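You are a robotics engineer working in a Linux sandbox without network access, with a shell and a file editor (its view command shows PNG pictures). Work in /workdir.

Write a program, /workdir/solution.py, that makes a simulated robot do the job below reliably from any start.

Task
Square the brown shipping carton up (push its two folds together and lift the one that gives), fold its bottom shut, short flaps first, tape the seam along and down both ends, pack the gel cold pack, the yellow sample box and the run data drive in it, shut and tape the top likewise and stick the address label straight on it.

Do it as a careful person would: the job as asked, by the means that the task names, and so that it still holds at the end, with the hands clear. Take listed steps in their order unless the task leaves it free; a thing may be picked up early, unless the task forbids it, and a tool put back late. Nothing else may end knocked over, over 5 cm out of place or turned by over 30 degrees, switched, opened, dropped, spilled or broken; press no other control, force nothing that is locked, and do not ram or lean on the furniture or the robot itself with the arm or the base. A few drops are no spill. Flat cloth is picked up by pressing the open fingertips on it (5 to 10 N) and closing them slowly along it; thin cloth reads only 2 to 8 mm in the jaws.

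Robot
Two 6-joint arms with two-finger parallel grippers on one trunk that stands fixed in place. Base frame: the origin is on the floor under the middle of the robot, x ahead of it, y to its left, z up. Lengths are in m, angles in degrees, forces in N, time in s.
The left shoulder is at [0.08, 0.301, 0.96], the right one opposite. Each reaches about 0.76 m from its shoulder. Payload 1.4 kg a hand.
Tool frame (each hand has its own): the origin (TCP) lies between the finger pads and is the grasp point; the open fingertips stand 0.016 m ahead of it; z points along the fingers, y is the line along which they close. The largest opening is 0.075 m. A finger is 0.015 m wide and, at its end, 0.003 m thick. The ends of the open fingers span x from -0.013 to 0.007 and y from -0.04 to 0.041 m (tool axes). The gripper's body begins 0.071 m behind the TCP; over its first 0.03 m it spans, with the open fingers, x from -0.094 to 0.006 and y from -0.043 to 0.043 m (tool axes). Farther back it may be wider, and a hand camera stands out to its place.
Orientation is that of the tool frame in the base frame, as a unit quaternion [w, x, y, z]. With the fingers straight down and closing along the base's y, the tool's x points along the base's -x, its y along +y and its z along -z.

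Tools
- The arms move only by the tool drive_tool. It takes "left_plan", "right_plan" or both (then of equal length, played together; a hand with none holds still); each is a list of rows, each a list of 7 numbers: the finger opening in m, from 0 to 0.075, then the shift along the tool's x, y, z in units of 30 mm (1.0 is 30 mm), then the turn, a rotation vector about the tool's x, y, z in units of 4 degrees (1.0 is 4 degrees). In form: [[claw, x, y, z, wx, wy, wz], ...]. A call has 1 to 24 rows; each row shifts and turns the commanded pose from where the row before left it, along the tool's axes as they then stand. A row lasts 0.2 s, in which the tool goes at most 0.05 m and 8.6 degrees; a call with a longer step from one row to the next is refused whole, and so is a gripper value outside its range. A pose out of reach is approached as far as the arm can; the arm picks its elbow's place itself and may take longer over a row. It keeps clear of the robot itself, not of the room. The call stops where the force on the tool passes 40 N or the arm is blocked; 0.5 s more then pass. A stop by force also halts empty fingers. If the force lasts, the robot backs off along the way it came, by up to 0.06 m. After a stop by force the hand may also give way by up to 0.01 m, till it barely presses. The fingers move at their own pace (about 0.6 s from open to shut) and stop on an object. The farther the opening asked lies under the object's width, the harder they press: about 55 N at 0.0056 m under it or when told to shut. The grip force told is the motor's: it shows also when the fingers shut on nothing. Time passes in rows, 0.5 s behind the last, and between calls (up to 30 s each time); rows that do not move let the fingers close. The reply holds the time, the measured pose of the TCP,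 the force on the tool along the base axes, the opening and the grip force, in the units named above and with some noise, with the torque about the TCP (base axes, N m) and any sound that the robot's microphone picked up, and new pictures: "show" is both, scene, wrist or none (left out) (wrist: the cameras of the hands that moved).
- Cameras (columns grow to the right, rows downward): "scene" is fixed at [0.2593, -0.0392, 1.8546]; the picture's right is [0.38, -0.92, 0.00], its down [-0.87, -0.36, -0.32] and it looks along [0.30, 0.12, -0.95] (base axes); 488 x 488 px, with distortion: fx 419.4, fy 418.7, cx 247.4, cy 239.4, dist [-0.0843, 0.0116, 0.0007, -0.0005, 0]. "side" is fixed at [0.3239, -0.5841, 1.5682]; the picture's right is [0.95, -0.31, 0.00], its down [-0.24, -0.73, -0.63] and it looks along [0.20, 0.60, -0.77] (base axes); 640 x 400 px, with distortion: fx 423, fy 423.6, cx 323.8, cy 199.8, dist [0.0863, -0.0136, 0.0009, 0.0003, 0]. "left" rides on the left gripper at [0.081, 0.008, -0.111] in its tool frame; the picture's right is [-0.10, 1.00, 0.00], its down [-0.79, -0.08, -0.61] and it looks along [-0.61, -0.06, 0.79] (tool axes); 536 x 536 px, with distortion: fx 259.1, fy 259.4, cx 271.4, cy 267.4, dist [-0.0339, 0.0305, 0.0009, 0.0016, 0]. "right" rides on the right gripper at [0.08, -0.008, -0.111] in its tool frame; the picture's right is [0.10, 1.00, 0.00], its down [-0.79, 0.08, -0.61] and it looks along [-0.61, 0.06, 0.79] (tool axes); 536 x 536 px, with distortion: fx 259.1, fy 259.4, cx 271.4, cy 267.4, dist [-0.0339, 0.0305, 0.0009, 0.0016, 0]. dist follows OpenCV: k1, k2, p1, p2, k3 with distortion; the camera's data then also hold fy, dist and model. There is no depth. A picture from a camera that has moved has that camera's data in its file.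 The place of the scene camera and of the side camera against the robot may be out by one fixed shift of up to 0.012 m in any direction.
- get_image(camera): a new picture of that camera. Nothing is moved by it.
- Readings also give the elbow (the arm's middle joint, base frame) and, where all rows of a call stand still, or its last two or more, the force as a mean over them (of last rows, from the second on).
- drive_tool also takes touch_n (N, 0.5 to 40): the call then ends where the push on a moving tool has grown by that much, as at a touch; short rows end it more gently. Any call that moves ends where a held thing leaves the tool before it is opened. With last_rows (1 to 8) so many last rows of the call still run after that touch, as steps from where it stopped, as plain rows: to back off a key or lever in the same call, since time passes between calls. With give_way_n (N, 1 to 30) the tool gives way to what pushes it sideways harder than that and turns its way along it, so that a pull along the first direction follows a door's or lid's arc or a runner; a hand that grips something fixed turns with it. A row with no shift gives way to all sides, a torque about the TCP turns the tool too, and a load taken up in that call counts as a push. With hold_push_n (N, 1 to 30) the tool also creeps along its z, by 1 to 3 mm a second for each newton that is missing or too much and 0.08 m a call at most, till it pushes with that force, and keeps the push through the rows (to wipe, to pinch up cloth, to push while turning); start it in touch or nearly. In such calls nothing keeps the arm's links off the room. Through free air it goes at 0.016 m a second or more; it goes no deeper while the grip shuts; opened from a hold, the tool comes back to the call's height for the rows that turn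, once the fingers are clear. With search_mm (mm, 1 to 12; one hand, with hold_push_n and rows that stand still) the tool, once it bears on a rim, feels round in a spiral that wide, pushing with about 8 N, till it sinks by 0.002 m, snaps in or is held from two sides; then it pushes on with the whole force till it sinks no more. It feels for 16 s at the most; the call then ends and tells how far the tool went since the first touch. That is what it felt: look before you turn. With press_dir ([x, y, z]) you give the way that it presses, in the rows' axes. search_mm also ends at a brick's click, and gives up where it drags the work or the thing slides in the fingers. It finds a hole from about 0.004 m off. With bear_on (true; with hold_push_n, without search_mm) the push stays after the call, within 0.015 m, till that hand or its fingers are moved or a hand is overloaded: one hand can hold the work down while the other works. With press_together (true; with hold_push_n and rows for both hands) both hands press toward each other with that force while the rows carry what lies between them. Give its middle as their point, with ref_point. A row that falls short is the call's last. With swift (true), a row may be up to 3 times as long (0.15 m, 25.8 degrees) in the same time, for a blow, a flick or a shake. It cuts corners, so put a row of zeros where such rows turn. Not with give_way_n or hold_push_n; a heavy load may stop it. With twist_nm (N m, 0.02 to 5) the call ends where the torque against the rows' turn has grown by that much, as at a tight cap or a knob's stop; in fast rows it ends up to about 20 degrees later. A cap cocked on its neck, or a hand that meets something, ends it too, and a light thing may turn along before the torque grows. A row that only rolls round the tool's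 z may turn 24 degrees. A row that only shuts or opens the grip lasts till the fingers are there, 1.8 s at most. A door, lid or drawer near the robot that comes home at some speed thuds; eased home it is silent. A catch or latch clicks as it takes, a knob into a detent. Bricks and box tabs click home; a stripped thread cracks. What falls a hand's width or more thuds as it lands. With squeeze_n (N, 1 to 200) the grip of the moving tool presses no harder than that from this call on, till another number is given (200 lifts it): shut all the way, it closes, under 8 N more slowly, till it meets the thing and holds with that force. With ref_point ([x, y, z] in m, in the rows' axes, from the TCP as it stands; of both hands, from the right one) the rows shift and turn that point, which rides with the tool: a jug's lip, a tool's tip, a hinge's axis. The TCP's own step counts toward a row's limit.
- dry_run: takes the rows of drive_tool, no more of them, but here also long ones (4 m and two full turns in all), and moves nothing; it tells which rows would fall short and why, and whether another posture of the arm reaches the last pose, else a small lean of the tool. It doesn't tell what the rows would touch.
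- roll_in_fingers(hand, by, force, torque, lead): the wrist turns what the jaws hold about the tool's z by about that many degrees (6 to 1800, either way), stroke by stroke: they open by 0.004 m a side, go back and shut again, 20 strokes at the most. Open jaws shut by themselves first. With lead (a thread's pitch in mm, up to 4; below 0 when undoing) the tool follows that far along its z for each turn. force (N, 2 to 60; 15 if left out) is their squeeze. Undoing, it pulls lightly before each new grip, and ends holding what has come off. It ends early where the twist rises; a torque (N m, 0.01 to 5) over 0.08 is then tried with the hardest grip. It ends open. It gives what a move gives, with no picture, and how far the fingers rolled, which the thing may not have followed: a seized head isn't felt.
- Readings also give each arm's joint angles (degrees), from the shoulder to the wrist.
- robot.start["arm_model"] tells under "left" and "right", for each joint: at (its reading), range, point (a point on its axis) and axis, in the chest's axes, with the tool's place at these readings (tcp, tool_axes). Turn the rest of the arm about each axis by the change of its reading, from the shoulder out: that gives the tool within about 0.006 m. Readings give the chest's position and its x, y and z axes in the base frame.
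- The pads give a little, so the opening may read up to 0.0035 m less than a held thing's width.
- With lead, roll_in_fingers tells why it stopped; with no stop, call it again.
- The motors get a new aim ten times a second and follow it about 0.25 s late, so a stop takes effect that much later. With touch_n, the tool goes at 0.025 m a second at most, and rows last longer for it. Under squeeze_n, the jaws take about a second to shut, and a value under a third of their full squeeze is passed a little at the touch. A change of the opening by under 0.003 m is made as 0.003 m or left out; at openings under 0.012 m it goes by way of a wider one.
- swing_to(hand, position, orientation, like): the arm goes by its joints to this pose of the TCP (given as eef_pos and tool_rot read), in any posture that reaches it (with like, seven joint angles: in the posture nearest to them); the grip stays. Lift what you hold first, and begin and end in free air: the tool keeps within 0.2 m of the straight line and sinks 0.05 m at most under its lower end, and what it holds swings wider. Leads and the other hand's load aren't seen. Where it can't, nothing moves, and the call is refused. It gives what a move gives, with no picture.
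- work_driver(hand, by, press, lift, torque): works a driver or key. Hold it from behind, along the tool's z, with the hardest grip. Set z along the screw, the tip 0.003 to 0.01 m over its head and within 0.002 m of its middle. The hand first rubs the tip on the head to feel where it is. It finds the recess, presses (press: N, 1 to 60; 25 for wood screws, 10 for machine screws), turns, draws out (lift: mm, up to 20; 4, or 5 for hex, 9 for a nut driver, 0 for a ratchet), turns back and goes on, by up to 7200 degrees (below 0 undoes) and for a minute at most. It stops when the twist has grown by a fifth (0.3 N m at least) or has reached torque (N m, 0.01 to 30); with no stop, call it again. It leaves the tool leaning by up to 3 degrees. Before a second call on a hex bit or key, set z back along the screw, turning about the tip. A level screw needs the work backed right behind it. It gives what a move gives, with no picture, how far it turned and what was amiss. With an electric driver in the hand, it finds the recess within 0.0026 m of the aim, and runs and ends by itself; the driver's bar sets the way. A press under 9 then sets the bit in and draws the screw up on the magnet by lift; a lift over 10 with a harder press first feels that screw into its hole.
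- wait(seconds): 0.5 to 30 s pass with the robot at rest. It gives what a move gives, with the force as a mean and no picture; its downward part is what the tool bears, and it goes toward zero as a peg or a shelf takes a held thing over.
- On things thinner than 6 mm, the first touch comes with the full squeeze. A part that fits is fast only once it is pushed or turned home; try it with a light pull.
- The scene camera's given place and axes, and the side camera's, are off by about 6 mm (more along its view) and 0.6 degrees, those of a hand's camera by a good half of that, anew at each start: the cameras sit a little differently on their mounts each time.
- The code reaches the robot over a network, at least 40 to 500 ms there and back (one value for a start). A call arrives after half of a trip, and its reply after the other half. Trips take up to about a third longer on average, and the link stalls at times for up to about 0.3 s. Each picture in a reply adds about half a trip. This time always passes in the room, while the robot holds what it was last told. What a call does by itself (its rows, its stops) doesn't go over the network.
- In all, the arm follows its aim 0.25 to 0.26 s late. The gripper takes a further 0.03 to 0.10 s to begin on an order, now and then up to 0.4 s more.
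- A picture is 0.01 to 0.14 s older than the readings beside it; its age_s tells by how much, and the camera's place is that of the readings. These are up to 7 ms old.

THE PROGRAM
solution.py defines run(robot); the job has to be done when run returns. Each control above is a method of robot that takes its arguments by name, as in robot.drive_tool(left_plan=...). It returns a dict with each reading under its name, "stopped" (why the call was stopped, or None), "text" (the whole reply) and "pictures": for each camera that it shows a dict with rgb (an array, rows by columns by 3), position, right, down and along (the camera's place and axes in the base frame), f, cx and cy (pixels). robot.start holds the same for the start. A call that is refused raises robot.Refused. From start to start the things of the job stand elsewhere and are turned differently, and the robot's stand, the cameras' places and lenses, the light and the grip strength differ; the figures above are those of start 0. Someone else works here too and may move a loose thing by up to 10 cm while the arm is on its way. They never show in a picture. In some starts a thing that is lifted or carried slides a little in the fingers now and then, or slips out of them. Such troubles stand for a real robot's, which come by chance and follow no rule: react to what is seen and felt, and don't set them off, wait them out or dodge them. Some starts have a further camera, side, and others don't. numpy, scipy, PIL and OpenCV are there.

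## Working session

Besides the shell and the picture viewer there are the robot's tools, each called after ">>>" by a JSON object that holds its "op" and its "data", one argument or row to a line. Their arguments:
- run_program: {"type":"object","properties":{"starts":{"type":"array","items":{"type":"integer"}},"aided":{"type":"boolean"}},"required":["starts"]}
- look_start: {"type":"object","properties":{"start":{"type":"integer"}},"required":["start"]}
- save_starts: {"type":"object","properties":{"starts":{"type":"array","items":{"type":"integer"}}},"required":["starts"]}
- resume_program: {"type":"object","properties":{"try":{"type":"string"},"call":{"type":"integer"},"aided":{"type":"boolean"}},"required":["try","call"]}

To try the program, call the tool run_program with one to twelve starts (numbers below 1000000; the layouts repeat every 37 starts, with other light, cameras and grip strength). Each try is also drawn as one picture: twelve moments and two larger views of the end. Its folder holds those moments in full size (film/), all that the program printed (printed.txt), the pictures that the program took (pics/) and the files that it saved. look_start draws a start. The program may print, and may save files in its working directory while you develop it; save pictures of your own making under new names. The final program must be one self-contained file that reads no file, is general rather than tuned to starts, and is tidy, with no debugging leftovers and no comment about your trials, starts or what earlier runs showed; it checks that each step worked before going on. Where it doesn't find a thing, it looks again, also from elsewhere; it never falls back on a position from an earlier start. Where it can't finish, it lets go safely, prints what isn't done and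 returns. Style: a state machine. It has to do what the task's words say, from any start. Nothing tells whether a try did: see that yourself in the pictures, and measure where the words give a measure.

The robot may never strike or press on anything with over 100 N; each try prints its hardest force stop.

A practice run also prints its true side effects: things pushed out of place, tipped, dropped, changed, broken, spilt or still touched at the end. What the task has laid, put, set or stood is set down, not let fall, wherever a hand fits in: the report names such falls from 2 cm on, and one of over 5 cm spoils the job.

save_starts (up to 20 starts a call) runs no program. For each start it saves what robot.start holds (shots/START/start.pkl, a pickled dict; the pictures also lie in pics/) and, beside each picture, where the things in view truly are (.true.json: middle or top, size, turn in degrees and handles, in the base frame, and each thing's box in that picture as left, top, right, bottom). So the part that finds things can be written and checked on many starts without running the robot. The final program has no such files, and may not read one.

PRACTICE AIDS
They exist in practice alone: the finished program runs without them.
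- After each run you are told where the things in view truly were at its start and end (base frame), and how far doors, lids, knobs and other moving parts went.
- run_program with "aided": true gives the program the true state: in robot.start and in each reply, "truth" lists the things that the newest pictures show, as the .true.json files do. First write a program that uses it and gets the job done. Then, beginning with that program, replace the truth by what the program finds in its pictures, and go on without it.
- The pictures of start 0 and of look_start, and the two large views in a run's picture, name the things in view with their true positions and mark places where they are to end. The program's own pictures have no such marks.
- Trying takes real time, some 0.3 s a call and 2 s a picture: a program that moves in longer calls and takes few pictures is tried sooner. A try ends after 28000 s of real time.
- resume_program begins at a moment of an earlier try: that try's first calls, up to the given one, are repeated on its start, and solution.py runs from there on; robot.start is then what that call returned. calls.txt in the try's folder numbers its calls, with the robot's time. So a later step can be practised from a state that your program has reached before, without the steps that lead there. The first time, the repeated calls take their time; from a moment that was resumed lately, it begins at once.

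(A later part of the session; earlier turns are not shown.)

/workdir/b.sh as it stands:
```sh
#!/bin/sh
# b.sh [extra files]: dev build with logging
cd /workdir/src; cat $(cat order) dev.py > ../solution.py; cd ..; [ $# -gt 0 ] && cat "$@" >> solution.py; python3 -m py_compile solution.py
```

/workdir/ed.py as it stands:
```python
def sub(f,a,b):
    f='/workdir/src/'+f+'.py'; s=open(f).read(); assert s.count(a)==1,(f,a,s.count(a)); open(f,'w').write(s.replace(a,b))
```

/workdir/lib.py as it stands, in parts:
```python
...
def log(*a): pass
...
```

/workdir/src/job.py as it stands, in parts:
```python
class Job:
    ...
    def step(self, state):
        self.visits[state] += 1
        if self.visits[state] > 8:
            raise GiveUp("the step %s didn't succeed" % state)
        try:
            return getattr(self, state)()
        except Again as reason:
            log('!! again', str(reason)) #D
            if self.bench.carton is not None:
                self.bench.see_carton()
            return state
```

```bash
cd /workdir && cat src/taper.py src/room.py src/dev.py; cat d.sh
```

```text
# In the frame of the gun's handle: balls that fill the gun, its roller, and two ways to hold it. The hand reaches
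# the gun where it lies only the natural way, and can point it down only when holding it the other way round.
GUN_BALLS = np.array([(-0.045, 0, 0, 0.022), (0, 0, 0, 0.02), (0.05, 0, 0, 0.025), (0.19, -0.008, 0, 0.032),
                      (0.228, -0.028, 0.011, 0.019), (0.228, -0.028, -0.011, 0.019)]
                     + [(0.13 + 0.025 * cos(a), 0.027 + 0.025 * sin(a), 0, 0.033) for a in range(0, 360, 72)])
ROLLER, ROLLER_RADIUS = vec(0.236, -0.033, 0), 0.012
NATURAL = pose((0.012, 0, -0.008), axes((0, 0, -1), (-1, 0, 0)))
REVERSED = pose((0.03, 0, -0.008), axes((0, 0, -1), (1, 0, 0)))


class Gun:
    """Takes the tape gun up and lays it down with the right hand."""

    LEANS = (0, 7, -7, 14, -14, 20, -20)

    def __init__(self, bench):
        self.bench, self.arms, self.room = bench, bench.arms, bench.room
        self.home = self.park = self.grasp = None

    @staticmethod
    def hold(F, grasp, lean):
        return F @ pose((0, 0, 0.034 + abs(sin(lean)) * (0.08 if lean < 0 else 0.03)), rx(lean)) @ grasp

    def ratings(self, F, grasp):
        """For each lean of the hand, how well it gets at the gun in each of these frames."""
        stacks = [[pose(z * UP) @ self.hold(F, grasp, lean) for z in (0, 0.07)] for lean in self.LEANS]
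        return np.array([rate(self.room, "right", stack, 0.05, touch=(), skip=("table", "tape gun", "tool board")) - abs(lean) / 60
                         for stack, lean in zip(stacks, self.LEANS)])

    def find_park(self):
        """A place on the tool board, far from the work, where the gun can be held both ways."""
        board = self.bench.places["tool board"]
        spots = grid(np.arange(0, 0.21, 0.012), np.arange(-0.07, 0.22, 0.012), np.r_[-110:-35:6, 50:125:6])
        shape = np.array([(x + r * cos(a), y + r * sin(a), 0) for x, y, _, r in GUN_BALLS for a in range(0, 360, 60)])
        left = (shape @ spins(2, spots[:, 2]).transpose(0, 2, 1))[..., 1].max(1) + spots[:, 1]
        spots = np.array([spot(board @ F) for F in frames(spots)])
        value = np.min([self.ratings(frames(spots), grasp).max(0) for grasp in (NATURAL, REVERSED)], 0)
        value = np.minimum(value, self.bench.floor_room(spots, shape, 0, ("tape gun", "tool board")) / 0.015)
        best = np.argmax(value - 4 * np.maximum(left - 0.2, 0))
        log('park', spots[best], value[best], left[best]) #D
        self.home, self.park = self.bench.places["tape gun"], on_table(spots[best])

    def take(self, grasp):
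        arms, F = self.arms, self.bench.sight("tape gun", "right")
        ratings = self.ratings(F[None], grasp)
        needs(ratings.max(), "take the tape gun")
        T = F @ pose((0, 0, 0.034), rx(self.LEANS[ratings.argmax()])) @ grasp
        arms.claw["right"] = 0.05
        self.bench.approach({"right": moved(T, 0.07 * UP)}, "tape gun")
        arms.settle({"right": moved(T, 0.045 * UP)})
        arms.settle({"right": T})
        arms.grip("right", 0.0, squeeze_n=200)
        log('gun width', arms.width('right')) #D
        if not self.in_hand():
            arms.grip("right", 0.05)
            arms.move({"right": moved(T, 0.07 * UP)})
            raise Again("the tape gun wasn't gripped")
        back, self.grasp = inv(grasp), grasp
        self.room.drop("tape gun")
        arms.carry("right", np.column_stack([apply(back, GUN_BALLS[:, :3]), GUN_BALLS[:, 3]]), 4.3,
                   apply(back, (0.11, 0.005, 0)), apply(back, ROLLER))
        arms.move({"right": moved(T, 0.08 * UP)}, 0.012)

    def in_hand(self):
        return 0.016 < self.arms.width("right") < 0.03

    def lay(self, F):
        arms = self.arms
        T = self.hold(F, self.grasp, self.LEANS[self.ratings(F[None], self.grasp).argmax()])
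        arms.go({"right": moved(T, 0.08 * UP)}, 0.7)
        arms.settle({"right": moved(T, 0.025 * UP)}, 0.005)
        arms.move({"right": moved(T, -0.004 * UP)}, 0.006)
        self.let_go()
        self.bench.note("tape gun", F)

    def let_go(self):
        arms, self.grasp = self.arms, None
        arms.carry("right")
        arms.trim["right"] = np.zeros(6)
        arms.relax("right")
        arms.grip("right", 0.05)
        arms.move({"right": moved(arms.at("right"), 0.07 * UP)})


class Taper:
    """Lays one strip from the right end wall over the seam and down the left one, the left hand holding the carton."""

    WALL, DOWN, PRESS = END + ROLLER_RADIUS, -0.058, 5.0
    FIRST = [(tilt, 0) for tilt in (-30, -18, -7)]
    LAST = [(60, 0), (54, 0), (54, 6), (54, 12)]
    RISE = [(-WALL - 0.015, DOWN), (-WALL, 0.014), (-0.05, 0.012)]
    FALL = [(0.12, 0.012), (WALL + 0.005, 0.014), (WALL, DOWN)]

    def __init__(self, bench, gun):
        self.bench, self.arms, self.room, self.gun = bench, bench.arms, bench.room, gun
        self.rips = Counter()

    @staticmethod
    def gun_at(B, y, z, tilt, skew):
        """The tool pose that has the roller so far along the seam and so high over the top."""
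        return B @ pose((0, y, TOP + z), ry(skew) @ rx(-tilt) @ axes((-1, 0, 0), (0, 0, -1))) @ pose(-ROLLER) @ REVERSED

    @staticmethod
    def seam(first, last):
        """The roller's way over most of the top, while the gun swings from its first lean to its last."""
        return [(-0.06 + 0.178 * t, 0.012, *(first + (last * (1, 0.5) - first) * t)) for t in np.linspace(0, 1, 7)]

    def armed(self):
        """The room as it is with the gun in the hand."""
        room = Room()
        room.blocks = self.room.blocks
        room.drop("tape gun", "carton")
        room.load["right"] = np.column_stack([apply(inv(REVERSED), GUN_BALLS[:, :3]), GUN_BALLS[:, 3]])
        return room

    def reach(self, B, path, leans):
        """For each way to lean the gun, how well it follows a path in each of these frames of the carton."""
        return np.array([rate(self.armed(), "right", [self.gun_at(B, *point, *lean) for point in path], 0.022, skip=("table",)) - 0.05 * i
                         for i, lean in enumerate(leans)])

    def limits(self, spots):
        B = frames(spots) @ pose(self.bench.carton.HEIGHT * UP)
        return np.minimum(self.reach(B, self.RISE, self.FIRST).max(0), self.reach(B, self.FALL, self.LAST).max(0))

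    def plan(self, box):
        """Rating, the gun's leans at both ends, the left hand's pose on both flaps, and its touch beside the seam."""
        room, B, box = self.armed(), box.frame, box._replace(angles=(90,) * 4)
        values, leans, guns = [], [], []
        for path, options in ((self.RISE, self.FIRST), (self.FALL, self.LAST)):
            ratings = self.reach(B[None], path, options)
            values.append(ratings.max())
            leans.append(np.array(options[ratings.argmax()], float))
            guns.append([room.posed("right", self.gun_at(B, *point, *leans[-1]), 0.022) for point in path])
        options = grid((0.08, 0.05, 0.02), range(-15, 61, 15), (-20, 0, 20), (0, 180))
        clamps = np.array([B @ tip_at((0, y, TOP + 0.003), aim(yaw - 90, pitch, roll)) for y, pitch, yaw, roll in options])
        ratings = rate(room, "left", [pose(0.09 * UP) @ clamps, clamps, clamps], 0.07, [box.blocks()] * 3, guns[0])
        clamp = np.argmax(ratings + options[:, 0] - np.abs(options[:, 1] - 15) / 400 - np.abs(options[:, 2]) / 200)
        stay = box.touch(vec(0.066, 0.015, TOP), UP)
        passing = [room.posed("right", self.gun_at(B, *point), 0.022) for point in self.seam(*leans)[:5:2]]
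        R, value, _ = candidates(room, "left", [stay] * 6, clamps[clamp][:3, :3], cornered, guns[1] + passing)
        return min(*values, ratings[clamp], value[0]), leans, clamps[clamp], (stay, R[0])

    def tape(self):
        arms, box, B = self.arms, self.bench.carton, self.bench.carton.frame
        value, (first, last), clamp, (stay, R) = self.plan(box)
        needs(value, "tape the carton")
        along = B[:3, 1]
        arms.claw["left"] = 0.07
        self.bench.approach({"left": moved(clamp, 0.09 * UP), "right": self.gun_at(B, -self.WALL - 0.025, self.DOWN, *first)})
        self.shut(clamp)
        self.bench.note_carton(box._replace(angles=(90,) * 4))
        self.roll("right end", [(-self.WALL, z, *first) for z in (self.DOWN, -0.035, -0.012)], along)
        self.skip([(-self.WALL - 0.004, 0.0, *first), (-self.WALL - 0.002, 0.017, *first), (-0.118, 0.017, *first)])
        self.roll("seam", [(y, 0.012, *first) for y in (-0.118, -0.09, -0.06)], -UP)
        arms.move({"left": [clamp, moved(clamp, 0.04 * UP)]})
        arms.claw["left"] = 0.0
        arms.go({"left": stay.off(0.025).pose(R)}, 0.7)
        arms.move({"left": [stay.pose(R), stay.pressed(R, 8)]}, 0.01)
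        self.roll("seam", self.seam(first, last), -UP)
        self.skip([(0.125, 0.017, *last), (self.WALL + 0.005, 0.012, *last), (self.WALL + 0.005, -0.012, *last)])
        arms.move({"left": (stay.pose(R), 2.5 * along - 17 * UP)}, 0.01)
        self.roll("left end", [(self.WALL, z, *last) for z in (-0.012, -0.035, self.DOWN)], -along)
        self.skip([(self.WALL + 0.02, -0.04, *last), (self.WALL + 0.025, 0.06, *last)])
        arms.move({"left": [stay.pose(R), stay.off(0.04).pose(R)]}, 0.012)
        log('rips', dict(self.rips)) #D

    def taped(self, slack):
        """Whether the tape was heard to run off the roll all along each face."""
        return all(self.rips[face] >= max(1, steps - slack) for face, steps in (("right end", 2), ("seam", 7), ("left end", 2)))

    def shut(self, clamp):
        """Press both long flaps down with the open fingers of the left hand."""
        for height in (0.07, 0.05, 0.035, 0.02, 0.005, -0.006, -0.006, -0.006):
            self.arms.follow({"left": moved(clamp, height * UP)}, 22)
            self.bench.peek(height, height < 0) #D
        if self.arms.left_over({"left": clamp})["left"][2] < -0.015:
            self.arms.move({"left": moved(clamp, 0.09 * UP)})
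            raise Again("the long flaps wouldn't shut")

    def roll(self, face, path, way):
        """Press the roller on a face and run it along a path."""
        arms, B = self.arms, self.bench.carton.frame
        for point in [path[0], *path, path[-1]]:
            arms.heard.clear()
            astray = arms.push({"right": self.gun_at(B, *point)}, {"right": way}, self.PRESS, self.PRESS)["right"]
            self.rips[face] += any("rip" in sound for sound in arms.heard)
            if abs(astray) > 0.025:
                arms.move({"right": moved(self.gun_at(B, *point), -0.03 * way), "left": moved(arms.at("left"), 0.07 * UP)})
                raise Again("the tape gun missed the carton")
            self.bench.peek('roll %.3f %.3f %d: %d' % (*point[:3], len(arms.heard))) #D
        arms.push({"right": self.gun_at(B, *path[-1])}, {"right": way}, 0, 0)

    def skip(self, path):
        """Take the roller along a path without pressing."""
        stages = [self.gun_at(self.bench.carton.frame, *point) for point in path]
        self.arms.move({"right": stages}, 0.01)
        self.arms.settle({"right": stages[-1]}, 0.004, 1)
        self.bench.peek('skip %.3f %.3f' % path[-1][:2]) #D


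def hand_balls(opening):
    """Balls (x, y, z, radius in the tool frame) that fill the gripper; the first four are the fingers' ends."""
    y = opening / 2
    pairs = [(-0.003, y + 0.002, 0.008, 0.008), (-0.010, y + 0.002, -0.015, 0.014), (-0.008, y, -0.048, 0.016),
             (-0.05, y, -0.054, 0.021), (-0.018, 0.019, -0.090, 0.027), (-0.070, 0.019, -0.090, 0.027)]
    balls = [(x, s * side, z, r) for x, side, z, r in pairs for s in (1, -1)]
    return np.array(balls + [(-0.044, 0, -0.125, 0.036), (0.081, 0, -0.111, 0.022), (0.03, 0, -0.122, 0.014)])


def apart(some, others):
    """Least gap between two sets of balls, for each row of their centres."""
    a, a_radii, b, b_radii = map(np.float32, (*some, *others))
    squares = (a * a).sum(2)[:, :, None] + (b * b).sum(2)[:, None] - 2 * a @ b.transpose(0, 2, 1)
    return (np.sqrt(np.abs(squares)) - (a_radii[:, None] + b_radii)).min((1, 2))


def shy(balls):
    """The robot keeps its arms some way from each other, but for the fingers' ends."""
    centres, radii = balls
    return centres, radii + np.r_[[0] * 4, [0.009] * 11, [0] * (len(radii) - 25), [0.015] * 10]


class Room:
    """What stands around the arms, as named blocks, and how far the arms keep from it."""

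    def __init__(self):
        self.blocks = {}
        self.put("stand", pose((0.03, 0, 0.82)), (0.28, 0.88, 0.085))
        self.put("pole", pose((-0.07, 0, 1.4)), (0.07, 0.07, 1.0))
        self.load = {side: np.zeros((0, 4)) for side in SIDES}

    def put(self, name, T, size):
        self.blocks[name] = (np.float32(inv(T)[:3]), np.float32(size)[:, None] / 2)

    def drop(self, *prefixes):
        self.blocks = {name: b for name, b in self.blocks.items() if not name.startswith(prefixes)}

    def swap(self, prefix, blocks):
        self.drop(prefix)
        for i, (T, size) in enumerate(blocks):
            self.put("%s %d" % (prefix, i), T, size)

    def balls(self, side, Q, opening):
        shoulder, elbow, pitch, wrist, T = arm_points(side, Q)
        hand = np.vstack([hand_balls(opening), self.load[side]])
        links = [wrist, pitch] + [elbow + (pitch - elbow) * t for t in (0, 0.25, 0.5, 0.75)]
        links += [shoulder + (elbow - shoulder) * t for t in (0.72, 0.48, 0.24, 0)]
        centres = hand[:, :3] @ T[:, :3, :3].transpose(0, 2, 1) + T[:, None, :3, 3]
        radii = np.r_[hand[:, 3], 0.043, 0.043, 0.05, 0.042, 0.036, 0.036, 0.04, 0.04, 0.04, 0.052]
        return np.concatenate([centres, np.stack(links, 1)], 1), radii

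    def posed(self, side, T, opening=0.0):
        return self.balls(side, ik(side, T)[0], opening)

    def distance(self, points, skip=()):
        """Signed distance of points from the nearest block."""
        columns = np.ascontiguousarray(points.reshape(-1, 3).T, np.float32)
        least = np.ones(columns.shape[1], np.float32)
        for name, (back, half) in self.blocks.items():
            if not name.startswith(skip):
                d = np.abs(back[:, :3] @ columns + back[:, 3:]) - half
                least = np.minimum(least, np.sqrt((np.maximum(d, 0) ** 2).sum(0)) + np.minimum(d.max(0), 0))
        return least.reshape(points.shape[:-1])

    def clearance(self, side, Q, opening, other=None, skip=(), touch=()):
        """Least gap for each row of joint angles; only the fingers' ends may meet the blocks in touch."""
        centres, radii = self.balls(side, Q, opening)
        gap = self.distance(centres, skip) - radii
        if touch:
            gap[:, :4] = self.distance(centres[:, :4], skip + touch) - radii[:4]
        gap = np.minimum(gap[:, :-1].min(1), apart((centres[:, :-10], radii[:-10]), (centres[:, -3:], radii[-3:] + 0.02)))
        return gap if other is None else np.minimum(gap, apart(shy((centres, radii)), shy(other)))

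    def route(self, side, start, goal, opening, other):
        """Joint angles to pass through from start to goal, clear of the room and of the other arm."""
        ends = np.maximum(self.clearance(side, np.array([start, goal]), opening, other), -0.02) - 0.004

        def cost(nodes):
            Q = np.vstack([np.linspace(a, b, int(np.abs(b - a).max() / 2.5) + 2) for a, b in zip(nodes, nodes[1:])])
            gone = np.r_[0, np.cumsum(np.linalg.norm(np.diff(arm_points(side, Q)[4][:, :3, 3], axis=0), axis=1))]
            outreach = arm_points(side, Q * vec(0, 1, 1, 1, 1, 1), AS_READ)[3][:, 0] - 0.06
            wanted = np.minimum(0.035, np.minimum(ends[0] + 0.2 * gone, ends[1] + 0.2 * (gone[-1] - gone)))
            short = max(0.0, (wanted - self.clearance(side, Q, opening, other)).max(),
                        min(0.06, outreach[0]) - outreach.min() - 0.005)
            turn = sum(np.abs(b - a).max() for a, b in zip(nodes, nodes[1:]))
            return gone[-1] + turn / 300 + (1 + 100 * short if short else 0), short

        def raised(q, by):
            return np.clip(q - by * vec(0, 1, 0.35, -0.6, 0, 0), Q_LOW + 3, Q_HIGH - 3)

        best = [start, goal]
        least, short = cost(best)
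        if not short:
            return best
        random = np.random.default_rng(0)
        for n in range(260):
            if n < 16:
                middle = [raised(start, (0, 12, 25, 45)[n % 4]), raised(goal, (0, 12, 25, 45)[n // 4])]
            else:
                around = best[1:-1] if n % 2 and len(best) > 2 else [raised(start, 25), raised(goal, 25)]
                spread = random.choice([6, 15, 30])
                middle = [np.clip(q + random.normal(0, spread, 6), Q_LOW + 3, Q_HIGH - 3) for q in around]
            value, lack = cost([start, *middle, goal])
            if value < least:
                best, least, short = [start, *middle, goal], value, lack
            if not short and n >= 15:
                break
        return best if short < 0.015 else None


import pickle, time, base64, zlib, traceback
from PIL import Image
LOG = open('log.txt', 'w'); DEV = dict(n=0, pic=0, T={}, fresh={})
def log(*a):
    print(*[np.round(x, 3).tolist() if isinstance(x, np.ndarray) else (round(float(x), 3) if isinstance(x, (float, np.floating)) else x) for x in a], file=LOG, flush=True)
_call = Arms.call
def call(s, name, **a):
    try: r = _call(s, name, **a)
    except s.robot.Refused as e: log('  >>refused', name, str(e)[:150]); raise
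    DEV['n'] += 1
    for t in r.get('truth', []): k = t['name'].replace('brown shipping carton ', ''); DEV['T'][k] = t; DEV['fresh'][k] = DEV['n']
    extra = [l for l in r['text'].split('\n') if not l.startswith(('time', 'left_', 'right_', 'chest', 'stops so')) and 'allow a turn' not in l and l != 'heard: rip']
    if extra and name != 'get_image': log('  >>#%d' % DEV['n'], [e[:200] for e in extra])
    for c, p in (r.get('pictures') or {}).items():
        DEV['pic'] += 1; f = 'p%03d_%s' % (DEV['pic'], c); Image.fromarray(p['rgb']).save(f + '.png', compress_level=1)
        pickle.dump(dict({k: v for k, v in p.items() if k != 'rgb'}, r={k: v for k, v in s.reply.items() if k not in ('pictures', 'arm_model')}, T=DEV['T'], fresh=DEV['fresh'], n=DEV['n'], state=DEV.get('state'), faults=FAULTS, mount=DEV['job'].bench.eyes.mount, load=s.room.load), open(f + '.pkl', 'wb'))
    return r
Arms.call = call
def true_spot(n):
    T = DEV['T']; k = {'flat carton': 'brown shipping carton', 'tape gun': 'blue tape gun', 'leaflet': 'carton leaflet'}.get(n, n)
    if k not in T or DEV['fresh'][k] < DEV['n'] - 4: return None
    t = T[k]
    if n == 'tape gun': return vec(*t['handles'][0][:2], heading(np.array(t['centre']) - t['handles'][0]) - 10.5)
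    x = vec(*t['centre'][:2], t['yaw'] + (0 if n in SIZES else 90))
    return spot(on_table(x) @ pose((-0.091, 0, 0))) if n == 'leaflet' else x
def told(s, n, F):
    x, score, doubt, share = find.last; t = true_spot(n); e = None if t is None else vec(*(x - t)[:2] * 1000, wrap(x[2] - t[2], 180)).round()
    log('!! find' if F is None or (e is not None and np.abs(e).max() > 7) else 'find', n, 'p%d' % DEV['pic'], x, 'err', e, round(float(score), 2), round(float(share), 2), F is not None)
Bench.told = told

def true_carton():
    """(description, frame of the wall centre with x toward the top flaps)"""
    T = DEV['T']; f = lambda n: round(T[n]['now']) if n in T and DEV['fresh'][n] > DEV['n'] - 5 else None
    if 'back wall' not in T: return []
    c = T['brown shipping carton']; i = T.get('inside'); o = ['wall', f('back wall') and 180 - f('back wall')]
    if c['centre'][2] < 0.76: o = ['front', vec(*c['centre'][:2], wrap(c['yaw'] + 90, 180))] + o
    elif i: o = ['in', vec(*i['top'], wrap(i['yaw'] + 90 - 30, 180) + 30), 'tilt', c.get('tilt')] + o
    for e in ('bottom', 'top'):
        a = [f('%s %s flap' % (n, e)) for n in ('left', 'right', 'front', 'back')]
        if any(a): o += [e[0], a]
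    return o
def told_carton(s, c, share): log('SEE', 'p%d' % DEV['pic'], type(c).__name__, c.spot, np.round(c.angles), round(float(share), 2), '|', *true_carton())
def peek(s, tag, picture=True):
    a, B = s.arms, s.carton.frame
    if not DEV.get('peek') or DEV['state'] not in DEV['peek']: return
    if picture: a.call('get_image', camera=s.eyes.fixed[-1])
    log('  ', tag, *[x for k in SIDES for x in (k[0], (apply(inv(B), a.point(k)) * 1000).round(), (B[:3, :3].T @ a.spring(k)).round())], *(['p%d' % DEV['pic']] + true_carton() if picture else []))
Bench.told_carton, Bench.peek = told_carton, peek
def parts(job): return dict(job=job, bench=job.bench, arms=job.arms, room=job.bench.room, eyes=job.bench.eyes, **{k: v for k, v in vars(job).items() if k in ('gun', 'packer', 'labeller', 'taper')})
def plain(v): return not (hasattr(v, '__dict__') and not isinstance(v, (dict, tuple)))
def snapshot(job):
    d = {n: {k: (('@', type(v).__name__, tuple(v)) if isinstance(v, Carton) else v) for k, v in vars(o).items() if plain(v) and k not in ('reply', 'robot')} for n, o in parts(job).items()}
    return pickle.dumps((d, FAULTS, {k: v for k, v in DEV.items() if k in ('n', 'pic', 'T', 'fresh', 'state')}))
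def restore(job, data):
    d, faults, dev = pickle.loads(data); FAULTS.update(faults); DEV.update(dev)
    for n, o in parts(job).items():
        for k, v in d.get(n, {}).items(): setattr(o, k, globals()[v[1]](*v[2]) if isinstance(v, tuple) and len(v) == 3 and isinstance(v[0], str) else v)
    return dev['state']
def dev_run(robot, saved=None, stop=(), peek=(), first=None):
    DEV['job'] = job = Job(robot); state = 'survey'; t0 = time.time()
    if saved: state = restore(job, zlib.decompress(base64.b64decode(saved)))
    state = first or state; DEV['peek'] = peek
    try:
        while state != 'done':
            DEV['state'] = state; open('s%04d_%s.pk' % (DEV['n'], state), 'wb').write(snapshot(job))
            log('STATE', state, '#%d' % DEV['n'], 'sim', round(job.arms.reply['time']), 'real', round(time.time() - t0), 'cpu', round(time.process_time()))
            if state in stop: break
            state = job.step(state)
    except Exception: log('!! END', traceback.format_exc()[-500:])
    log('END', state, '#%d' % DEV['n'], 'real', round(time.time() - t0))
#!/bin/bash
# d.sh [-r RUN@CALL] "python kwargs for dev_run"
cd /workdir; S=None
if [ "$1" = -r ]; then S=$(python3 -c "
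import glob,zlib,base64;r,n='$2'.split('@');print(repr(base64.b64encode(zlib.compress(open(sorted(glob.glob('runs/%s*/s%04d_*.pk'%(r,int(n))),key=__import__('os').path.getmtime)[-1],'rb').read())).decode()))"); shift 2; fi
printf '\ndef run(robot): dev_run(robot, %s, %s)\n' "$S" "$1" > /tmp/run.py; ./b.sh $2 /tmp/run.py
```

```bash
cd /workdir && cat old/x2.py; echo ------; cat old/e21.py; echo -----; cat b.sh; cat plan.py | head -60; cat src/see.py src/eyes.py
```

```text
TABLE = 0.74
def pick(g, name, side='left'):
    t = g.T[name]; c = np.array(t['centre']); size = t['size']; g.room.drop(name)
    opts = np.array([(p, tl, r) for p in range(-60, 61, 10) for tl in (0, 5, -5, 10, -10, 15, -15) for r in (0, 180)], float)
    R = np.array([rz(t['yaw']) @ rx(tl) @ aim(0, p, r) for p, tl, r in opts])
    low = (np.array([(x, y, 0.016) for x in (-0.013, 0.007) for y in (-0.04, 0.04)]) @ R.transpose(0, 2, 1))[..., 2].min(1)
    P = np.tile(c, (len(R), 1)); P[:, 2] = np.maximum(c[2] + 0.004, c[2] - size[2] / 2 + 0.004 - low)
    v = rate(g.room, side, [poses(P + 0.02 * UP, R), poses(P + 0.07 * UP, R)], 0.075, None, [g.balls(other_side(side))] * 2)
    i = np.argmax(np.minimum(v, 0.4) * 3 - np.abs(opts[:, 0]) / 80 - np.abs(opts[:, 1]) / 20 + 0.02 * np.einsum('nij,ij->n', R, g.told[side][:3, :3])); T = pose(P[i], R[i]); log('pick', name, opts[i], float(v[i]))
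    g.room.put(name, pose(c, rz(t['yaw'])), size); g.claw[side] = 0.075
    g.go({side: moved(T, 0.07 * UP)}); g.settle({side: moved(T, 0.05 * UP)}); g.pic(side); g.move({side: T}, step=0.012); g.room.drop(name)
    g.grip(side, 0, squeeze_n=12); g.hold(0.5); log('width', g.width(side), g.reply[side + '_finger_force'])
    I = inv(T) @ pose(c, rz(t['yaw']) @ rx(opts[i, 1]))
    g.carry(side, [(*apply(I, (x, 0, 0)), 0.03) for x in (-0.035, 0, 0.035)], 1.0); g.move({side: moved(T, 0.07 * UP)}, step=0.012); g.pic(side); log('up', g.width(side), g.T[name]['centre'], g.T[name]['tilt'], g.at(side)[:3, 3])
    return I, P[i, 2] - (c[2] - size[2] / 2)
def place(g, name, B, I, height, across, floor, side='left'):
    opts = np.array([(h, p, tl, p2, tl2) for h in (90, -90) for p in range(-15, 16, 5) for tl in range(-12, 13, 4) for p2 in range(-30, 31, 15) for tl2 in (-15, 0, 15)], float)
    ori = lambda h, p, tl: B[:3, :3] @ rz(h) @ rx(tl) @ aim(0, p)
    end = vec(*apply(B, (across, 0, 0))[:2], TABLE + 0.007 + floor + height); top = vec(*apply(B, (across / 2, 0, 0))[:2], TABLE + 0.25)
    S = [poses(end + (top - end) * t, np.array([ori(h, p + p2 * t * t, tl + tl2 * t * t) for h, p, tl, p2, tl2 in opts])) for t in (1, 0.75, 0.5, 0.25, 0)]
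    room = Room(); room.swap('carton', carton_blocks(B, legs=0)); v = rate(room, side, S, 0.066, None, [g.balls(other_side(side))] * 5, touch=())
    level = np.degrees(np.arccos(np.clip((S[-1] @ I)[:, 2, 2], -1, 1))); i = np.argmax(np.minimum(v, 0.6) - level / 60 - np.abs(opts[:, 3:]).sum(1) / 500); log('place', opts[i], float(v[i]), level[i])
    def show(tag): g.pic(side, 'scene'); t = g.T[name]; log(tag, '#%d' % g.n, apply(inv(B), t['centre']), t['tilt'], t['foot_top_z'], apply(inv(B), g.at(side)[:3, 3]), g.spring(side)[0].round(), g.width(side), apply(inv(B), g.T['inside']['top']))
    g.room.swap('carton', carton_blocks(B, legs=0)); g.go({side: S[0][i]}); g.settle({side: S[0][i]}); show('over')
    g.move({side: [s[i] for s in S[1:4]]}, step=0.015); show('in')
    g.move({side: [S[4][i], (S[4][i], -2 * UP)]}, step=0.008); show('down')
    g.carry(side); g.move({side: g.at(side)}); g.grip(side, 0.068, squeeze_n=200); show('open')
    g.move({side: [s[i] for s in S[3::-1]]}); show('out')
def fold(g, B, K, rest, start, end, legs, limit=16):
    def bl(a):
        fl = [rest] * 4
        for k in SIDES: fl[K[k]] = a
        return carton_blocks(B, fl, legs)
    P = lambda k, a: on_flap(B, K[k], a, np.interp(a, [0, 30, 90, 130], [0.064, 0.062, 0.058, 0.05]), 0, bl(a), 0.3 * min(a, 120))
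    R = g.att(both(lambda k: [P(k, start).off(0.025)] + [P(k, a) for a in np.linspace(start, min(end, 125), 3)]))
    g.room.swap('carton', bl(start)); g.claw = both(lambda k: 0.0)
    g.go(both(lambda k: P(k, start).off(0.025).pose(R[k]))); g.settle(both(lambda k: P(k, start).off(0.012).pose(R[k])))
    for a in range(start + 15, end + 1, 15):
        for i in range(3):
            e = g.push(both(lambda k: P(k, a).pose(R[k])), both(lambda k: -P(k, a).normal), 0, limit)
            g.pic('scene'); log(a, *[x for k in SIDES for x in (e[k], (B[:3, :3].T @ g.spring(k)[0]).round())], [g.T[n + (' bottom' if legs else ' top') + ' flap']['now'] for n in ('left', 'right', 'front', 'back')], apply(inv(B), g.T['inside']['top'])[:2])
            if max(e.values()) < 0.008: break
    g.pic('side')
    g.move(both(lambda k: [P(k, a).off(0.005).pose(R[k]) for a in np.linspace(end, 0.55 * end, 4)] + [P(k, 0.55 * end).off(0.035).pose(R[k])])); g.pic('scene', 'side'); g.box('free')
------

def pinch(h,dip,flip): return pose((-0.047,-0.028*np.clip(h/50,-1,1),0),aim(h,90-dip,90*flip))
def run(robot):
    g = Rig(robot); g.furnish(); B = g.B(); g.room.swap('carton', carton_blocks(B, [90] * 4))
    def show(tag):
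        g.pic('right', 'scene'); t = g.T['address label']; log(tag, '#%d' % g.n, t['centre'], t['yaw'], t['tilt'], t['size'], t.get('foot_top_z'), g.at('right')[:3, 3], g.width('right'), g.spring('right')[0].round())
    t = g.T['address label']; L = pose(t['centre'], rz(t['yaw'] + 90)); G = pinch(-75, 22, -1); P = L @ G; back = -unit(P[:3, 2] * vec(1, 1, 0))
    g.claw['right'] = 0.045; g.go(dict(right=moved(P, 0.05 * back))); g.settle(dict(right=moved(P, 0.04 * back))); show('pre')
    g.settle(dict(right=P)); show('in'); g.mark('pinch'); g.grip('right', 0, squeeze_n=30); g.hold(0.5); show('shut')
    for d, z in ((0.02, 0.01), (0.06, 0.02), (0.1, 0.04)):
        g.move(dict(right=moved(P, -d * L[:3, 0] + z * UP)), step=0.008); show(d)
    g.mark('held')
    for turn in (90, -90):
        Q = B @ pose((-0.045, 0, TOP), rz(turn)) @ G
        if ik('right', Q)[1] > 0: break
    g.go(dict(right=moved(Q, (0, 0, 0.08)))); show('over'); g.pic('side')
    for z in (0.045, 0.03, 0.015, 0.008):
        g.move(dict(right=moved(Q, (0, 0, z))), step=0.008); show(z)
    g.grip('right', 0.015); show('open'); back = -unit(Q[:3, 2] * vec(1, 1, 0))
    for d in (0.015, 0.035, 0.07):
        g.move(dict(right=moved(Q, 0.014 * UP + d * back)), step=0.008); show(d)
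    g.pic('side'); g.box()
-----
#!/bin/sh
# b.sh [extra files]: dev build with logging
cd /workdir/src; cat $(cat order) dev.py > ../solution.py; cd ..; [ $# -gt 0 ] && cat "$@" >> solution.py; python3 -m py_compile solution.py
"""offline: all plans for a layout"""
exec(open('/workdir/lib.py').read())
import sys,time
from multiprocessing import Pool
L=pickle.load(open('/workdir/layouts.pkl','rb')); L[22]['leaflet']=vec(.565,.21,8); L[33]['leaflet']=vec(.625,.13,0); L[34]['leaflet']=vec(.62,.1,4)
def setup(i):
    class R: start=start(0)
    job=Job(R); b=job.bench; b.room.drop('unseen'); l=L[i]
    for n in l:
        if n!='flat carton': b.note(n,on_table(l[n]))
    b.note('tool board',b.places['address label']); b.note('goods board',b.places['yellow sample box']); b.brink=on_table((l['address label'][0]-.18,0,0)); b.note_carton(Tube(np.array(l['flat carton']),(2,)))
    return job
def one(i):
    global log
    o=[]; job=setup(i); b=job.bench; t0=time.time(); f=lambda x:'%.2f %.2f %d'%tuple(x)
    def log(*a):
        if a[0] in('station','park'): o.append('%s(%s)=%.1f'%(a[0][0],f(a[1]),a[2]))
        if a[0]=='flat to': o.append('F(%s)=%.1f'%(f(a[2]-a[1]),a[3]))
    def convey(grips,goal,push,lift=0,land=0): o.append('%s%.1f'%('S' if abs(grips['left'][1][1])>.5 else 'L' if abs(grips['left'][1][0])>.5 else 'D',job.mover.plan(grips,goal,lift,land)[0]))
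    def fold(w,e): b.note_carton(job.folder.folded(b.carton,w,e*.585)); o.append('|'); return e
    job.mover.convey=convey; b.see_carton=lambda *g:b.carton; job.folder.fold=fold
    job.squarer.make_room(); b.note_carton(job.squarer.opened(b.carton.spot)._replace(angles=(90,))); job.stand_up(); job.short_flaps(); job.long_flaps()
    o.append('g%.1f'%job.gun.ratings(b.places['tape gun'][None],NATURAL).max()); job.gun.find_park(); b.note('tape gun',job.gun.park); b.note_carton(b.carton._replace(angles=(90,)*4))
    job.turn_over(); job.short_flaps(); job.long_flaps()
    return '%d '%i+' '.join(o).replace('0.','.').replace('1.0','1')+' %ds'%(time.time()-t0)
if __name__=='__main__':
    with Pool(2) as p:
        for r in p.imap(one,[int(a) for a in sys.argv[1:]] or range(37)): print(r,flush=True)


def on_table(x):
    return pose((x[0], x[1], TABLE), rz(x[2]))


def frames(spots):
    return poses(spots * (1, 1, 0) + TABLE * UP, spins(2, spots[:, 2]))


def spot(T):
    return vec(T[0, 3], T[1, 3], heading(T[:3, 0]))


def showing(views, colour, points):
    """For each point, how much of a colour the pictures show there, and how many of them show the point."""
    total = count = 0
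    for view in views:
        uv, seen = view.project(points)
        total, count = total + seen * view.like(colour)[view.index(uv)], count + seen
    return (total + 0.1) / (count + 0.3), count


def search(views, marks, centre, span, grain):
    """The spot on the table within a span round a centre where a thing's marks best meet their colours."""
    random, grain = np.random.default_rng(0), vec(grain[0], *grain)
    X = centre + span * random.uniform(-1, 1, (int(np.prod(2 * np.asarray(span) / grain + 1)) + 100, 3))
    for shrink in (0.7, 0.5, 0.3, 0.15, 0.07, 0):
        R, places = spins(2, X[:, 2]).transpose(0, 2, 1), X[:, None] * (1, 1, 0) + TABLE * UP
        shares = [showing(views, colour, points @ R + places)[0].mean(1) for colour, points in marks]
        score = np.exp(np.log(shares).mean(0))
        best = X[np.argsort(-score)[:30]]
        X = np.vstack([best, np.repeat(best, 12, 0) + random.normal(0, shrink, (360, 3)) * np.minimum(grain, span)])
    return best[0], score.max()


def outline(polygons, count=8):
    """Samples along the sides of polygons: for each the point, one a little along and one a little inside."""
    sides = (np.roll(polygons, -1, 1) - polygons)[:, :, None]
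    count = max(1, 4 * count // polygons.shape[1])
    p = polygons[:, :, None] + sides * ((np.arange(count) + 0.5) / count)[:, None]
    return np.stack([p, p + 0.01 * sides, p + 0.01 * (polygons.mean(1)[:, None, None] - p)], 3).reshape(-1, 3, 3)


def find_edges(view, T, colour, polygons, reach):
    """Where a colour ends near the silhouette of polygons: which samples, their pixels, normals and weights."""
    uv, seen = view.project(outline(polygons), T)
    normal = (uv[:, 1] - uv[:, 0])[:, ::-1] * (1, -1)
    normal *= -np.sign(((uv[:, 2] - uv[:, 0]) * normal).sum(1, keepdims=True))
    normal /= np.linalg.norm(normal, axis=1, keepdims=True) + 1e-9
    which = np.flatnonzero(seen[:, 0] & ~view.cover(polygons, T)[view.index(uv[:, 0] + 2.2 * normal)])
    uv, normal, t = uv[which, 0], normal[which], np.arange(-reach - 3, reach + 4)
    if not len(which):
        return which, uv, normal, np.zeros(0)
    grid = (uv[:, None] + normal[:, None] * t[:, None]).astype(np.float32)
    strip = cv2.remap(view.rgb, grid[..., 0], grid[..., 1], cv2.INTER_LINEAR, borderMode=cv2.BORDER_REPLICATE)
    like, slope = likeness(strip, colour), np.linalg.norm(np.gradient(strip.astype(float), axis=1), axis=2)
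    contrast = np.maximum((like[:, :-6] + like[:, 1:-5]) / 2 - np.minimum(like[:, 5:-1], like[:, 6:]), 0)
    score = contrast * slope[:, 3:-3] * np.exp(-0.7 * (t[3:-3] / reach) ** 2) * view.clear[view.index(grid[:, 6:])]
    rows, best = np.arange(len(uv)), score.argmax(1)
    before, peak, after = (slope[rows, best + k] for k in (2, 3, 4))
    shift = best - reach + np.clip((after - before) / (2 * np.maximum(2 * peak - before - after, 1e-3)), -1, 1)
    weight = (contrast[rows, best] > 0.25) * np.clip(score[rows, best] / 8 - 0.2, 0, 1)
    return which, uv + normal * shift[:, None], normal, weight


def fit_edges(scene, x, spread, reaches):
    """Bend unknowns, each within about its spread, till silhouettes lie on the pictures' edges.

    scene(x) lists (view, its pose, colour, polygons). Gives the unknowns, the doubt left in each, and the share of
    the visible silhouettes that lies on an edge.
    """
    middle, spread = np.array(x, float), np.asarray(spread, float)
    x = middle.copy()

    def misses(x):
        return np.concatenate([((view.project(outline(polygons)[which, 0], T)[0] - pixels) * normal).sum(1)
                               for (view, T, _, polygons), (which, pixels, normal, _) in zip(scene(x), found)])

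    for reach in reaches:
        found = [find_edges(*entry, reach) for entry in scene(x)]
        weight, miss = np.concatenate([edges[3] for edges in found]), misses(x)
        J = np.column_stack([misses(x + d) - miss for d in np.diag(spread * 1e-3)]) * 1e3
        step, scale = np.zeros(len(x)), max(1.0, reach / 5)
        for _ in range(6):
            w = weight / (scale ** 2 + (miss + J @ step) ** 2) / 3
            step = np.linalg.solve(J.T * w @ J + np.eye(len(x)), (middle - x) / spread - J.T * w @ miss)
        x, miss = x + step * spread, miss + J @ step
    doubt = np.sqrt(np.diag(np.linalg.inv(J.T * w @ J + np.eye(len(x))))) * spread
    return x, doubt, ((weight > 0) & (np.abs(miss) < 2.5)).sum() / max(len(miss), 1)


def find(views, thing, centre, span):
    """The frame on the table of a thing that lies within a span round a spot, or None."""
    x, score = search(views, thing.marks, centre, span, thing.grain)
    x, doubt, share = fit_edges(lambda x: [(view, view.T, colour, apply(on_table(x), polygons))
                                           for view in views for colour, polygons in thing.parts],
                                x, (0.01, 0.01, 6), (9, 8, 5, 4, 3))
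    find.last = x, score, doubt, share #D
    return on_table(x) if score > thing.least and share > 0.3 else None


def find_brink(views):
    """The frame of the table's front edge: the line on its top that shows as an edge in all the pictures."""
    X = np.array([(x, 0, yaw) for x in np.arange(0.14, 0.44, 0.004) for yaw in np.arange(-12, 12.1, 0.75)])
    pairs = np.array([[(x, y, 0) for y in np.arange(-0.5, 0.5, 0.025)] for x in (-0.006, 0.006)])
    points = np.array([apply(on_table(x), pairs) for x in X])
    total, count = 0, 100
    for view in views:
        uv, seen = view.project(points)
        grey = np.log(cv2.GaussianBlur(view.rgb.mean(2), (0, 0), 1) + 15)[view.index(uv)]
        seen = (seen & (view.like("card")[view.index(uv)] < 0.3)).all(1)
        total, count = total + (seen * np.minimum(np.abs(grey[:, 0] - grey[:, 1]), 0.4)).sum(1), count + seen.sum(1)
    find_brink.last = (total / count).max(), np.median(total / count) #D
    return on_table(X[np.argmax(total / count)])


def base_per_zero(side):
    """The arms read true with their fingers straight down, so errors of the joints' zeros come with one of the base."""
    places = [(vec(0.06, 0.3 * SIGN[side], z) + rz(a) @ vec(r, 0, 0), aim(a, 0))
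              for a in (-40, 0, 40) for r in (0.25, 0.35, 0.45) for z in (0.78, 0.92)]
    Q = ik_rows(side, np.array([pose(p, R) for p, R in places]), AS_READ)[0]
    tips = np.array([arm_points(side, Q, 1e-4 * row)[4][:, :3, 3].ravel() for row in np.eye(13, 12)])
    J = (tips[:12] - tips[12]).T
    return -np.linalg.lstsq(J[:, :6], J[:, 6:], rcond=None)[0]


class Eyes:
    """Takes pictures, each with the true place of its camera and with the arms masked out."""

    def __init__(self, arms):
        self.arms, start = arms, arms.robot.start
        self.fixed = [name for name in start["pictures"] if name not in SIDES]
        self.mount = {name: np.zeros(6) for name in [*self.fixed, *SIDES]}

    def look(self, *names):
        arms, views = self.arms, []
        for name in names:
            joints = arms.joints(name) if name in SIDES else None
            view = Camera(arms.call("get_image", camera=name)["pictures"][name], name, joints)
            view.T = view.place(self.mount[name])
            for side in SIDES:
                centres, radii = arms.balls(side)
                view.hide(centres[0], radii + (0.001 if side == name else 0.006))
            views.append(view)
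        return views

    def overview(self, *hands):
        return self.look(*self.fixed, *hands)

    def viewpoints(self, side, point, distances, other):
        """Tool poses from which a hand's camera looks down on a point, and the ways in which it looks."""
        ways = ATTITUDES @ vec(-sin(19), 0, cos(19))
        R, ways = ATTITUDES[ways[:, 2] < -0.3], ways[ways[:, 2] < -0.3]
        T = poses(point - ways * np.resize(distances, len(R))[:, None] - R @ hand_balls(0)[-2, :3], R)
        good = rate(self.arms.room, side, [T], 0.075, others=[other], touch=()) > 0.95
        return T[good], ways[good]

    def lookout(self, side, point, distance, swerve, dip, other):
        """A tool pose that shows a point from the arm's own side, or from so many degrees round it."""
        wanted = rz(heading(point - vec(0.06, 0.3 * SIGN[side], 0)) + swerve) @ vec(cos(dip), 0, -sin(dip))
        T, ways = self.viewpoints(side, point, distance, other)
        if not len(T):
            return self.arms.at(side)
        return T[np.argmax(ways @ wanted - np.abs(ik_rows(side, T)[0][:, 5]) / 600)]

    def tour(self, side, point, count):
        """Pictures of a point from postures that differ as much as may be."""
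        T, ways = self.viewpoints(side, point, np.linspace(0.32, 0.42, 7), self.arms.balls(other_side(side)))
        T = T[ways[:, 2] < -0.6]
        Q = ik_rows(side, np.concatenate([self.arms.at(side)[None], T]))[0] * vec(1.5, 1.5, 1, 1, 1, 0.6)
        chosen, views, last = [0], [], 0
        for _ in range(count):
            chosen.append(np.linalg.norm(Q[:, None] - Q[chosen], axis=2).min(1).argmax())
        for _ in range(count):
            chosen.remove(last)
            last = min(chosen, key=lambda i: np.abs(Q[i] - Q[last]).max())
            self.arms.go({side: T[last - 1]})
            views += self.look(side)
        return views

    def calibrate(self, views, carton):
        """Learn the faults of the arms and the seats of all cameras from pictures of the flat carton."""
        names, (colour, panels), coupling = list(self.mount), THINGS["flat carton"].parts[0], both(base_per_zero)
        spread = [0.015, 0.015, 1.5] + [0.002, 0.002, 0.002, 0.3, 0.3, 0.2, 0.5, 0.8, 0.6, 2.5, 1.5, 1.5] * 2
        for name in names:
            spread += [0.003, 0.003, 0.006, 0.35, 0.35, 0.35] if name in SIDES else [0.008, 0.008, 0.012, 0.5, 0.5, 0.5]

        def unpack(x):
            faults = {side: v + np.r_[coupling[side] @ v[6:], np.zeros(6)] for side, v in zip(SIDES, x[3:27].reshape(2, 12))}
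            return faults, dict(zip(names, x[27:].reshape(-1, 6)))

        def scene(x):
            (faults, mount), polygons = unpack(x), apply(on_table(x), panels)
            return [(view, view.place(mount[view.name], faults.get(view.name)), colour, polygons) for view in views]

        x, _, share = fit_edges(scene, np.r_[spot(carton), np.zeros(len(spread) - 3)], spread, (45, 30, 16, 8, 4, 4))
        if share > 0.78:
            faults, self.mount = unpack(x)
            FAULTS.update(faults)
            for view in views:
                view.T = view.place(self.mount[view.name])
        self.last = x, share; log('calibration', share, x[:3], *FAULTS.values()) #D
        return share > 0.78
```

```bash
cd /workdir && cat > /tmp/e.py <<'EOF'
from ed import sub
sub('job.py', """            log('!! again', str(reason)) #D
""", """            log('!! again', str(reason)); DEV['again'] -= 1 #D
            if DEV['again'] < 0: raise #D
""")
sub('dev.py', "stop=(), peek=(), first=None):", "stop=(), peek=(), first=None, again=0):")
sub('dev.py', "DEV['peek'] = peek", "DEV['peek'] = peek; DEV['again'] = again")
EOF
cat ed.py; PYTHONPATH=. python3 /tmp/e.py && ./d.sh -r 068@267 "peek=('tape','turn_over')"; cat l.sh m.sh; cat lib.py | head -50
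```

```text
def sub(f,a,b):
    f='/workdir/src/'+f+'.py'; s=open(f).read(); assert s.count(a)==1,(f,a,s.count(a)); open(f,'w').write(s.replace(a,b))
#!/bin/bash
# l.sh RUN [grep pattern]
cd /workdir; for d in runs/${1}*; do echo "== $d"; grep -E "${2:-.}" $d/log.txt | sed 's/\.0,/,/g; s/\.0\]/]/g; s/, / /g; s/-0 /0 /g; s/None/-/g; s/\([ [-]\)0\./\1./g' | cut -c1-${W:-200}; done
#!/bin/bash
# m.sh run cols scale ids...   (ids: numbers of my own pictures, or a camera name for all of it)
cd /workdir; d=$(ls -d runs/$1*); c=$2; s=$3; shift 3; f=""
for i in "$@"; do if [[ $i =~ ^[0-9]+$ ]]; then f="$f $(ls $d/p$(printf %03d $i)_*.png)"; else f="$f $(ls $d/p[0-9]*_$i.png)"; fi; done
python3 mont.py v/a.png $c $s $f
import os
def log(*a): pass
for f in open('/workdir/src/order').read().split(): exec(compile(open('/workdir/src/'+f).read(),f,'exec'))
import pickle,glob,json
np.set_printoptions(precision=3,suppress=True,linewidth=200)
def pk(run,i): return pickle.load(open(glob.glob(f'/workdir/runs/{run}*/p{int(i):03d}_*.pkl')[0],'rb'))
from tab import truth
def start(s): return pickle.load(open(f'/workdir/shots/{s}/start.pkl','rb'))
def grid_img(ims,cols,name='a'):
    h=max(i.shape[0] for i in ims); w=max(i.shape[1] for i in ims)
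    ims=[cv2.copyMakeBorder(np.ascontiguousarray(i),0,h-i.shape[0]+1,0,w-i.shape[1]+1,0) for i in ims]
    while len(ims)%cols: ims.append(ims[0]*0)
    cv2.imwrite(f'/workdir/v/{name}.png',np.vstack([np.hstack(ims[i:i+cols]) for i in range(0,len(ims),cols)])[...,::-1])
def tag(im,t): im=np.ascontiguousarray(im); cv2.putText(im,str(t),(3,14),0,.5,(255,255,0),1); return im
def cam(run,i):
    d=pk(run,i); f=glob.glob(f'/workdir/runs/{run}*/p{int(i):03d}_*.png')[0]; d['rgb']=cv2.imread(f)[...,::-1].copy(); return Camera(d),d
def cuboid(T,size):
    P=apply(T,np.array([(x,y,z) for x in(-.5,.5) for y in(-.5,.5) for z in(-.5,.5)])*size)
    return [(P[i],P[j]) for i in range(8) for j in range(i) if bin(i^j).count('1')==1]
def draw(im,c,segs,col=(255,0,0),k=1,T=None):
    for a,b in segs:
        uv,ok=c.project(np.linspace(a,b,8),T)
        for i in range(7):
            if ok[i] and ok[i+1]: cv2.line(im,tuple((((uv[i]+.5)*k-.5)*16).astype(int)),tuple((((uv[i+1]+.5)*k-.5)*16).astype(int)),col,1,cv2.LINE_AA,4)
    return im
def flat_frame(T):
    g=lambda n:T.get('brown shipping carton '+n,T.get(n))
    c=np.array(T['brown shipping carton']['centre']); w=g('back wall')
    yaw=heading(c-w['pivot'])-90 if w else T['brown shipping carton']['yaw']+90
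    return pose(vec(*c[:2],0.74),rz(yaw))
def gun_frame(T):
    t=T['blue tape gun']; return pose(t['handles'][0], rz(heading(np.array(t['centre']) - t['handles'][0]) - 10.5))
def sample(c,P,image=None):
    uv,seen=c.project(P); uv=uv.astype(np.float32); return cv2.remap(c.rgb if image is None else image,uv[...,0],uv[...,1],cv2.INTER_LINEAR),seen
def start_views(s,names=('scene','side'),room=Room()):
    st=start(s); V=[]
    for n in names:
        c=Camera(st['pictures'][n],n)
        for k in SIDES:
            b=room.balls(k,ik(k,read_pose(st,k),AS_READ)[0],.075); c.hide(b[0][0],b[1]+.004)
        V.append(c)
    return V
def polys(im,c,P,col=(255,0,0),k=1,T=None): return draw(im,c,[(p[i-1],p[i]) for p in P for i in range(len(p))],col,k,T)
def true_spot(T,n):
    if n=='flat carton': return spot(flat_frame(T)) if 'brown shipping carton' in T else None
    if n=='tape gun': return spot(gun_frame(T)) if 'blue tape gun' in T else None
    if n in T: return vec(*T[n]['centre'][:2],T[n]['yaw']+90*(n=='address label'))
def run_views(run,ids=None,room=Room()):
    V=[]
    for f in sorted(glob.glob(f'/workdir/runs/{run}/p[0-9]*.pkl') or glob.glob(f'/workdir/runs/{run}_*/p[0-9]*.pkl')):Traceback (most recent call last):
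  File "/tmp/e.py", line 2, in <module>
    sub('job.py', """            log('!! again', str(reason)) #D
    ~~~^^^^^^^^^^^^^^^^^^^^^^^^^^^^^^^^^^^^^^^^^^^^^^^^^^^^^^^^^
    """, """            log('!! again', str(reason)); DEV['again'] -= 1 #D
    ^^^^^^^^^^^^^^^^^^^^^^^^^^^^^^^^^^^^^^^^^^^^^^^^^^^^^^^^^^^^^^^^^^^^^^
                if DEV['again'] < 0: raise #D
                ^^^^^^^^^^^^^^^^^^^^^^^^^^^^^
    """)
    ^^^^
  File "/workdir/ed.py", line 2, in sub
    f='/workdir/src/'+f+'.py'; s=open(f).read(); assert s.count(a)==1,(f,a,s.count(a)); open(f,'w').write(s.replace(a,b))
                                 ~~~~^^^
FileNotFoundError: [Errno 2] No such file or directory: '/workdir/src/job.py.py'
```

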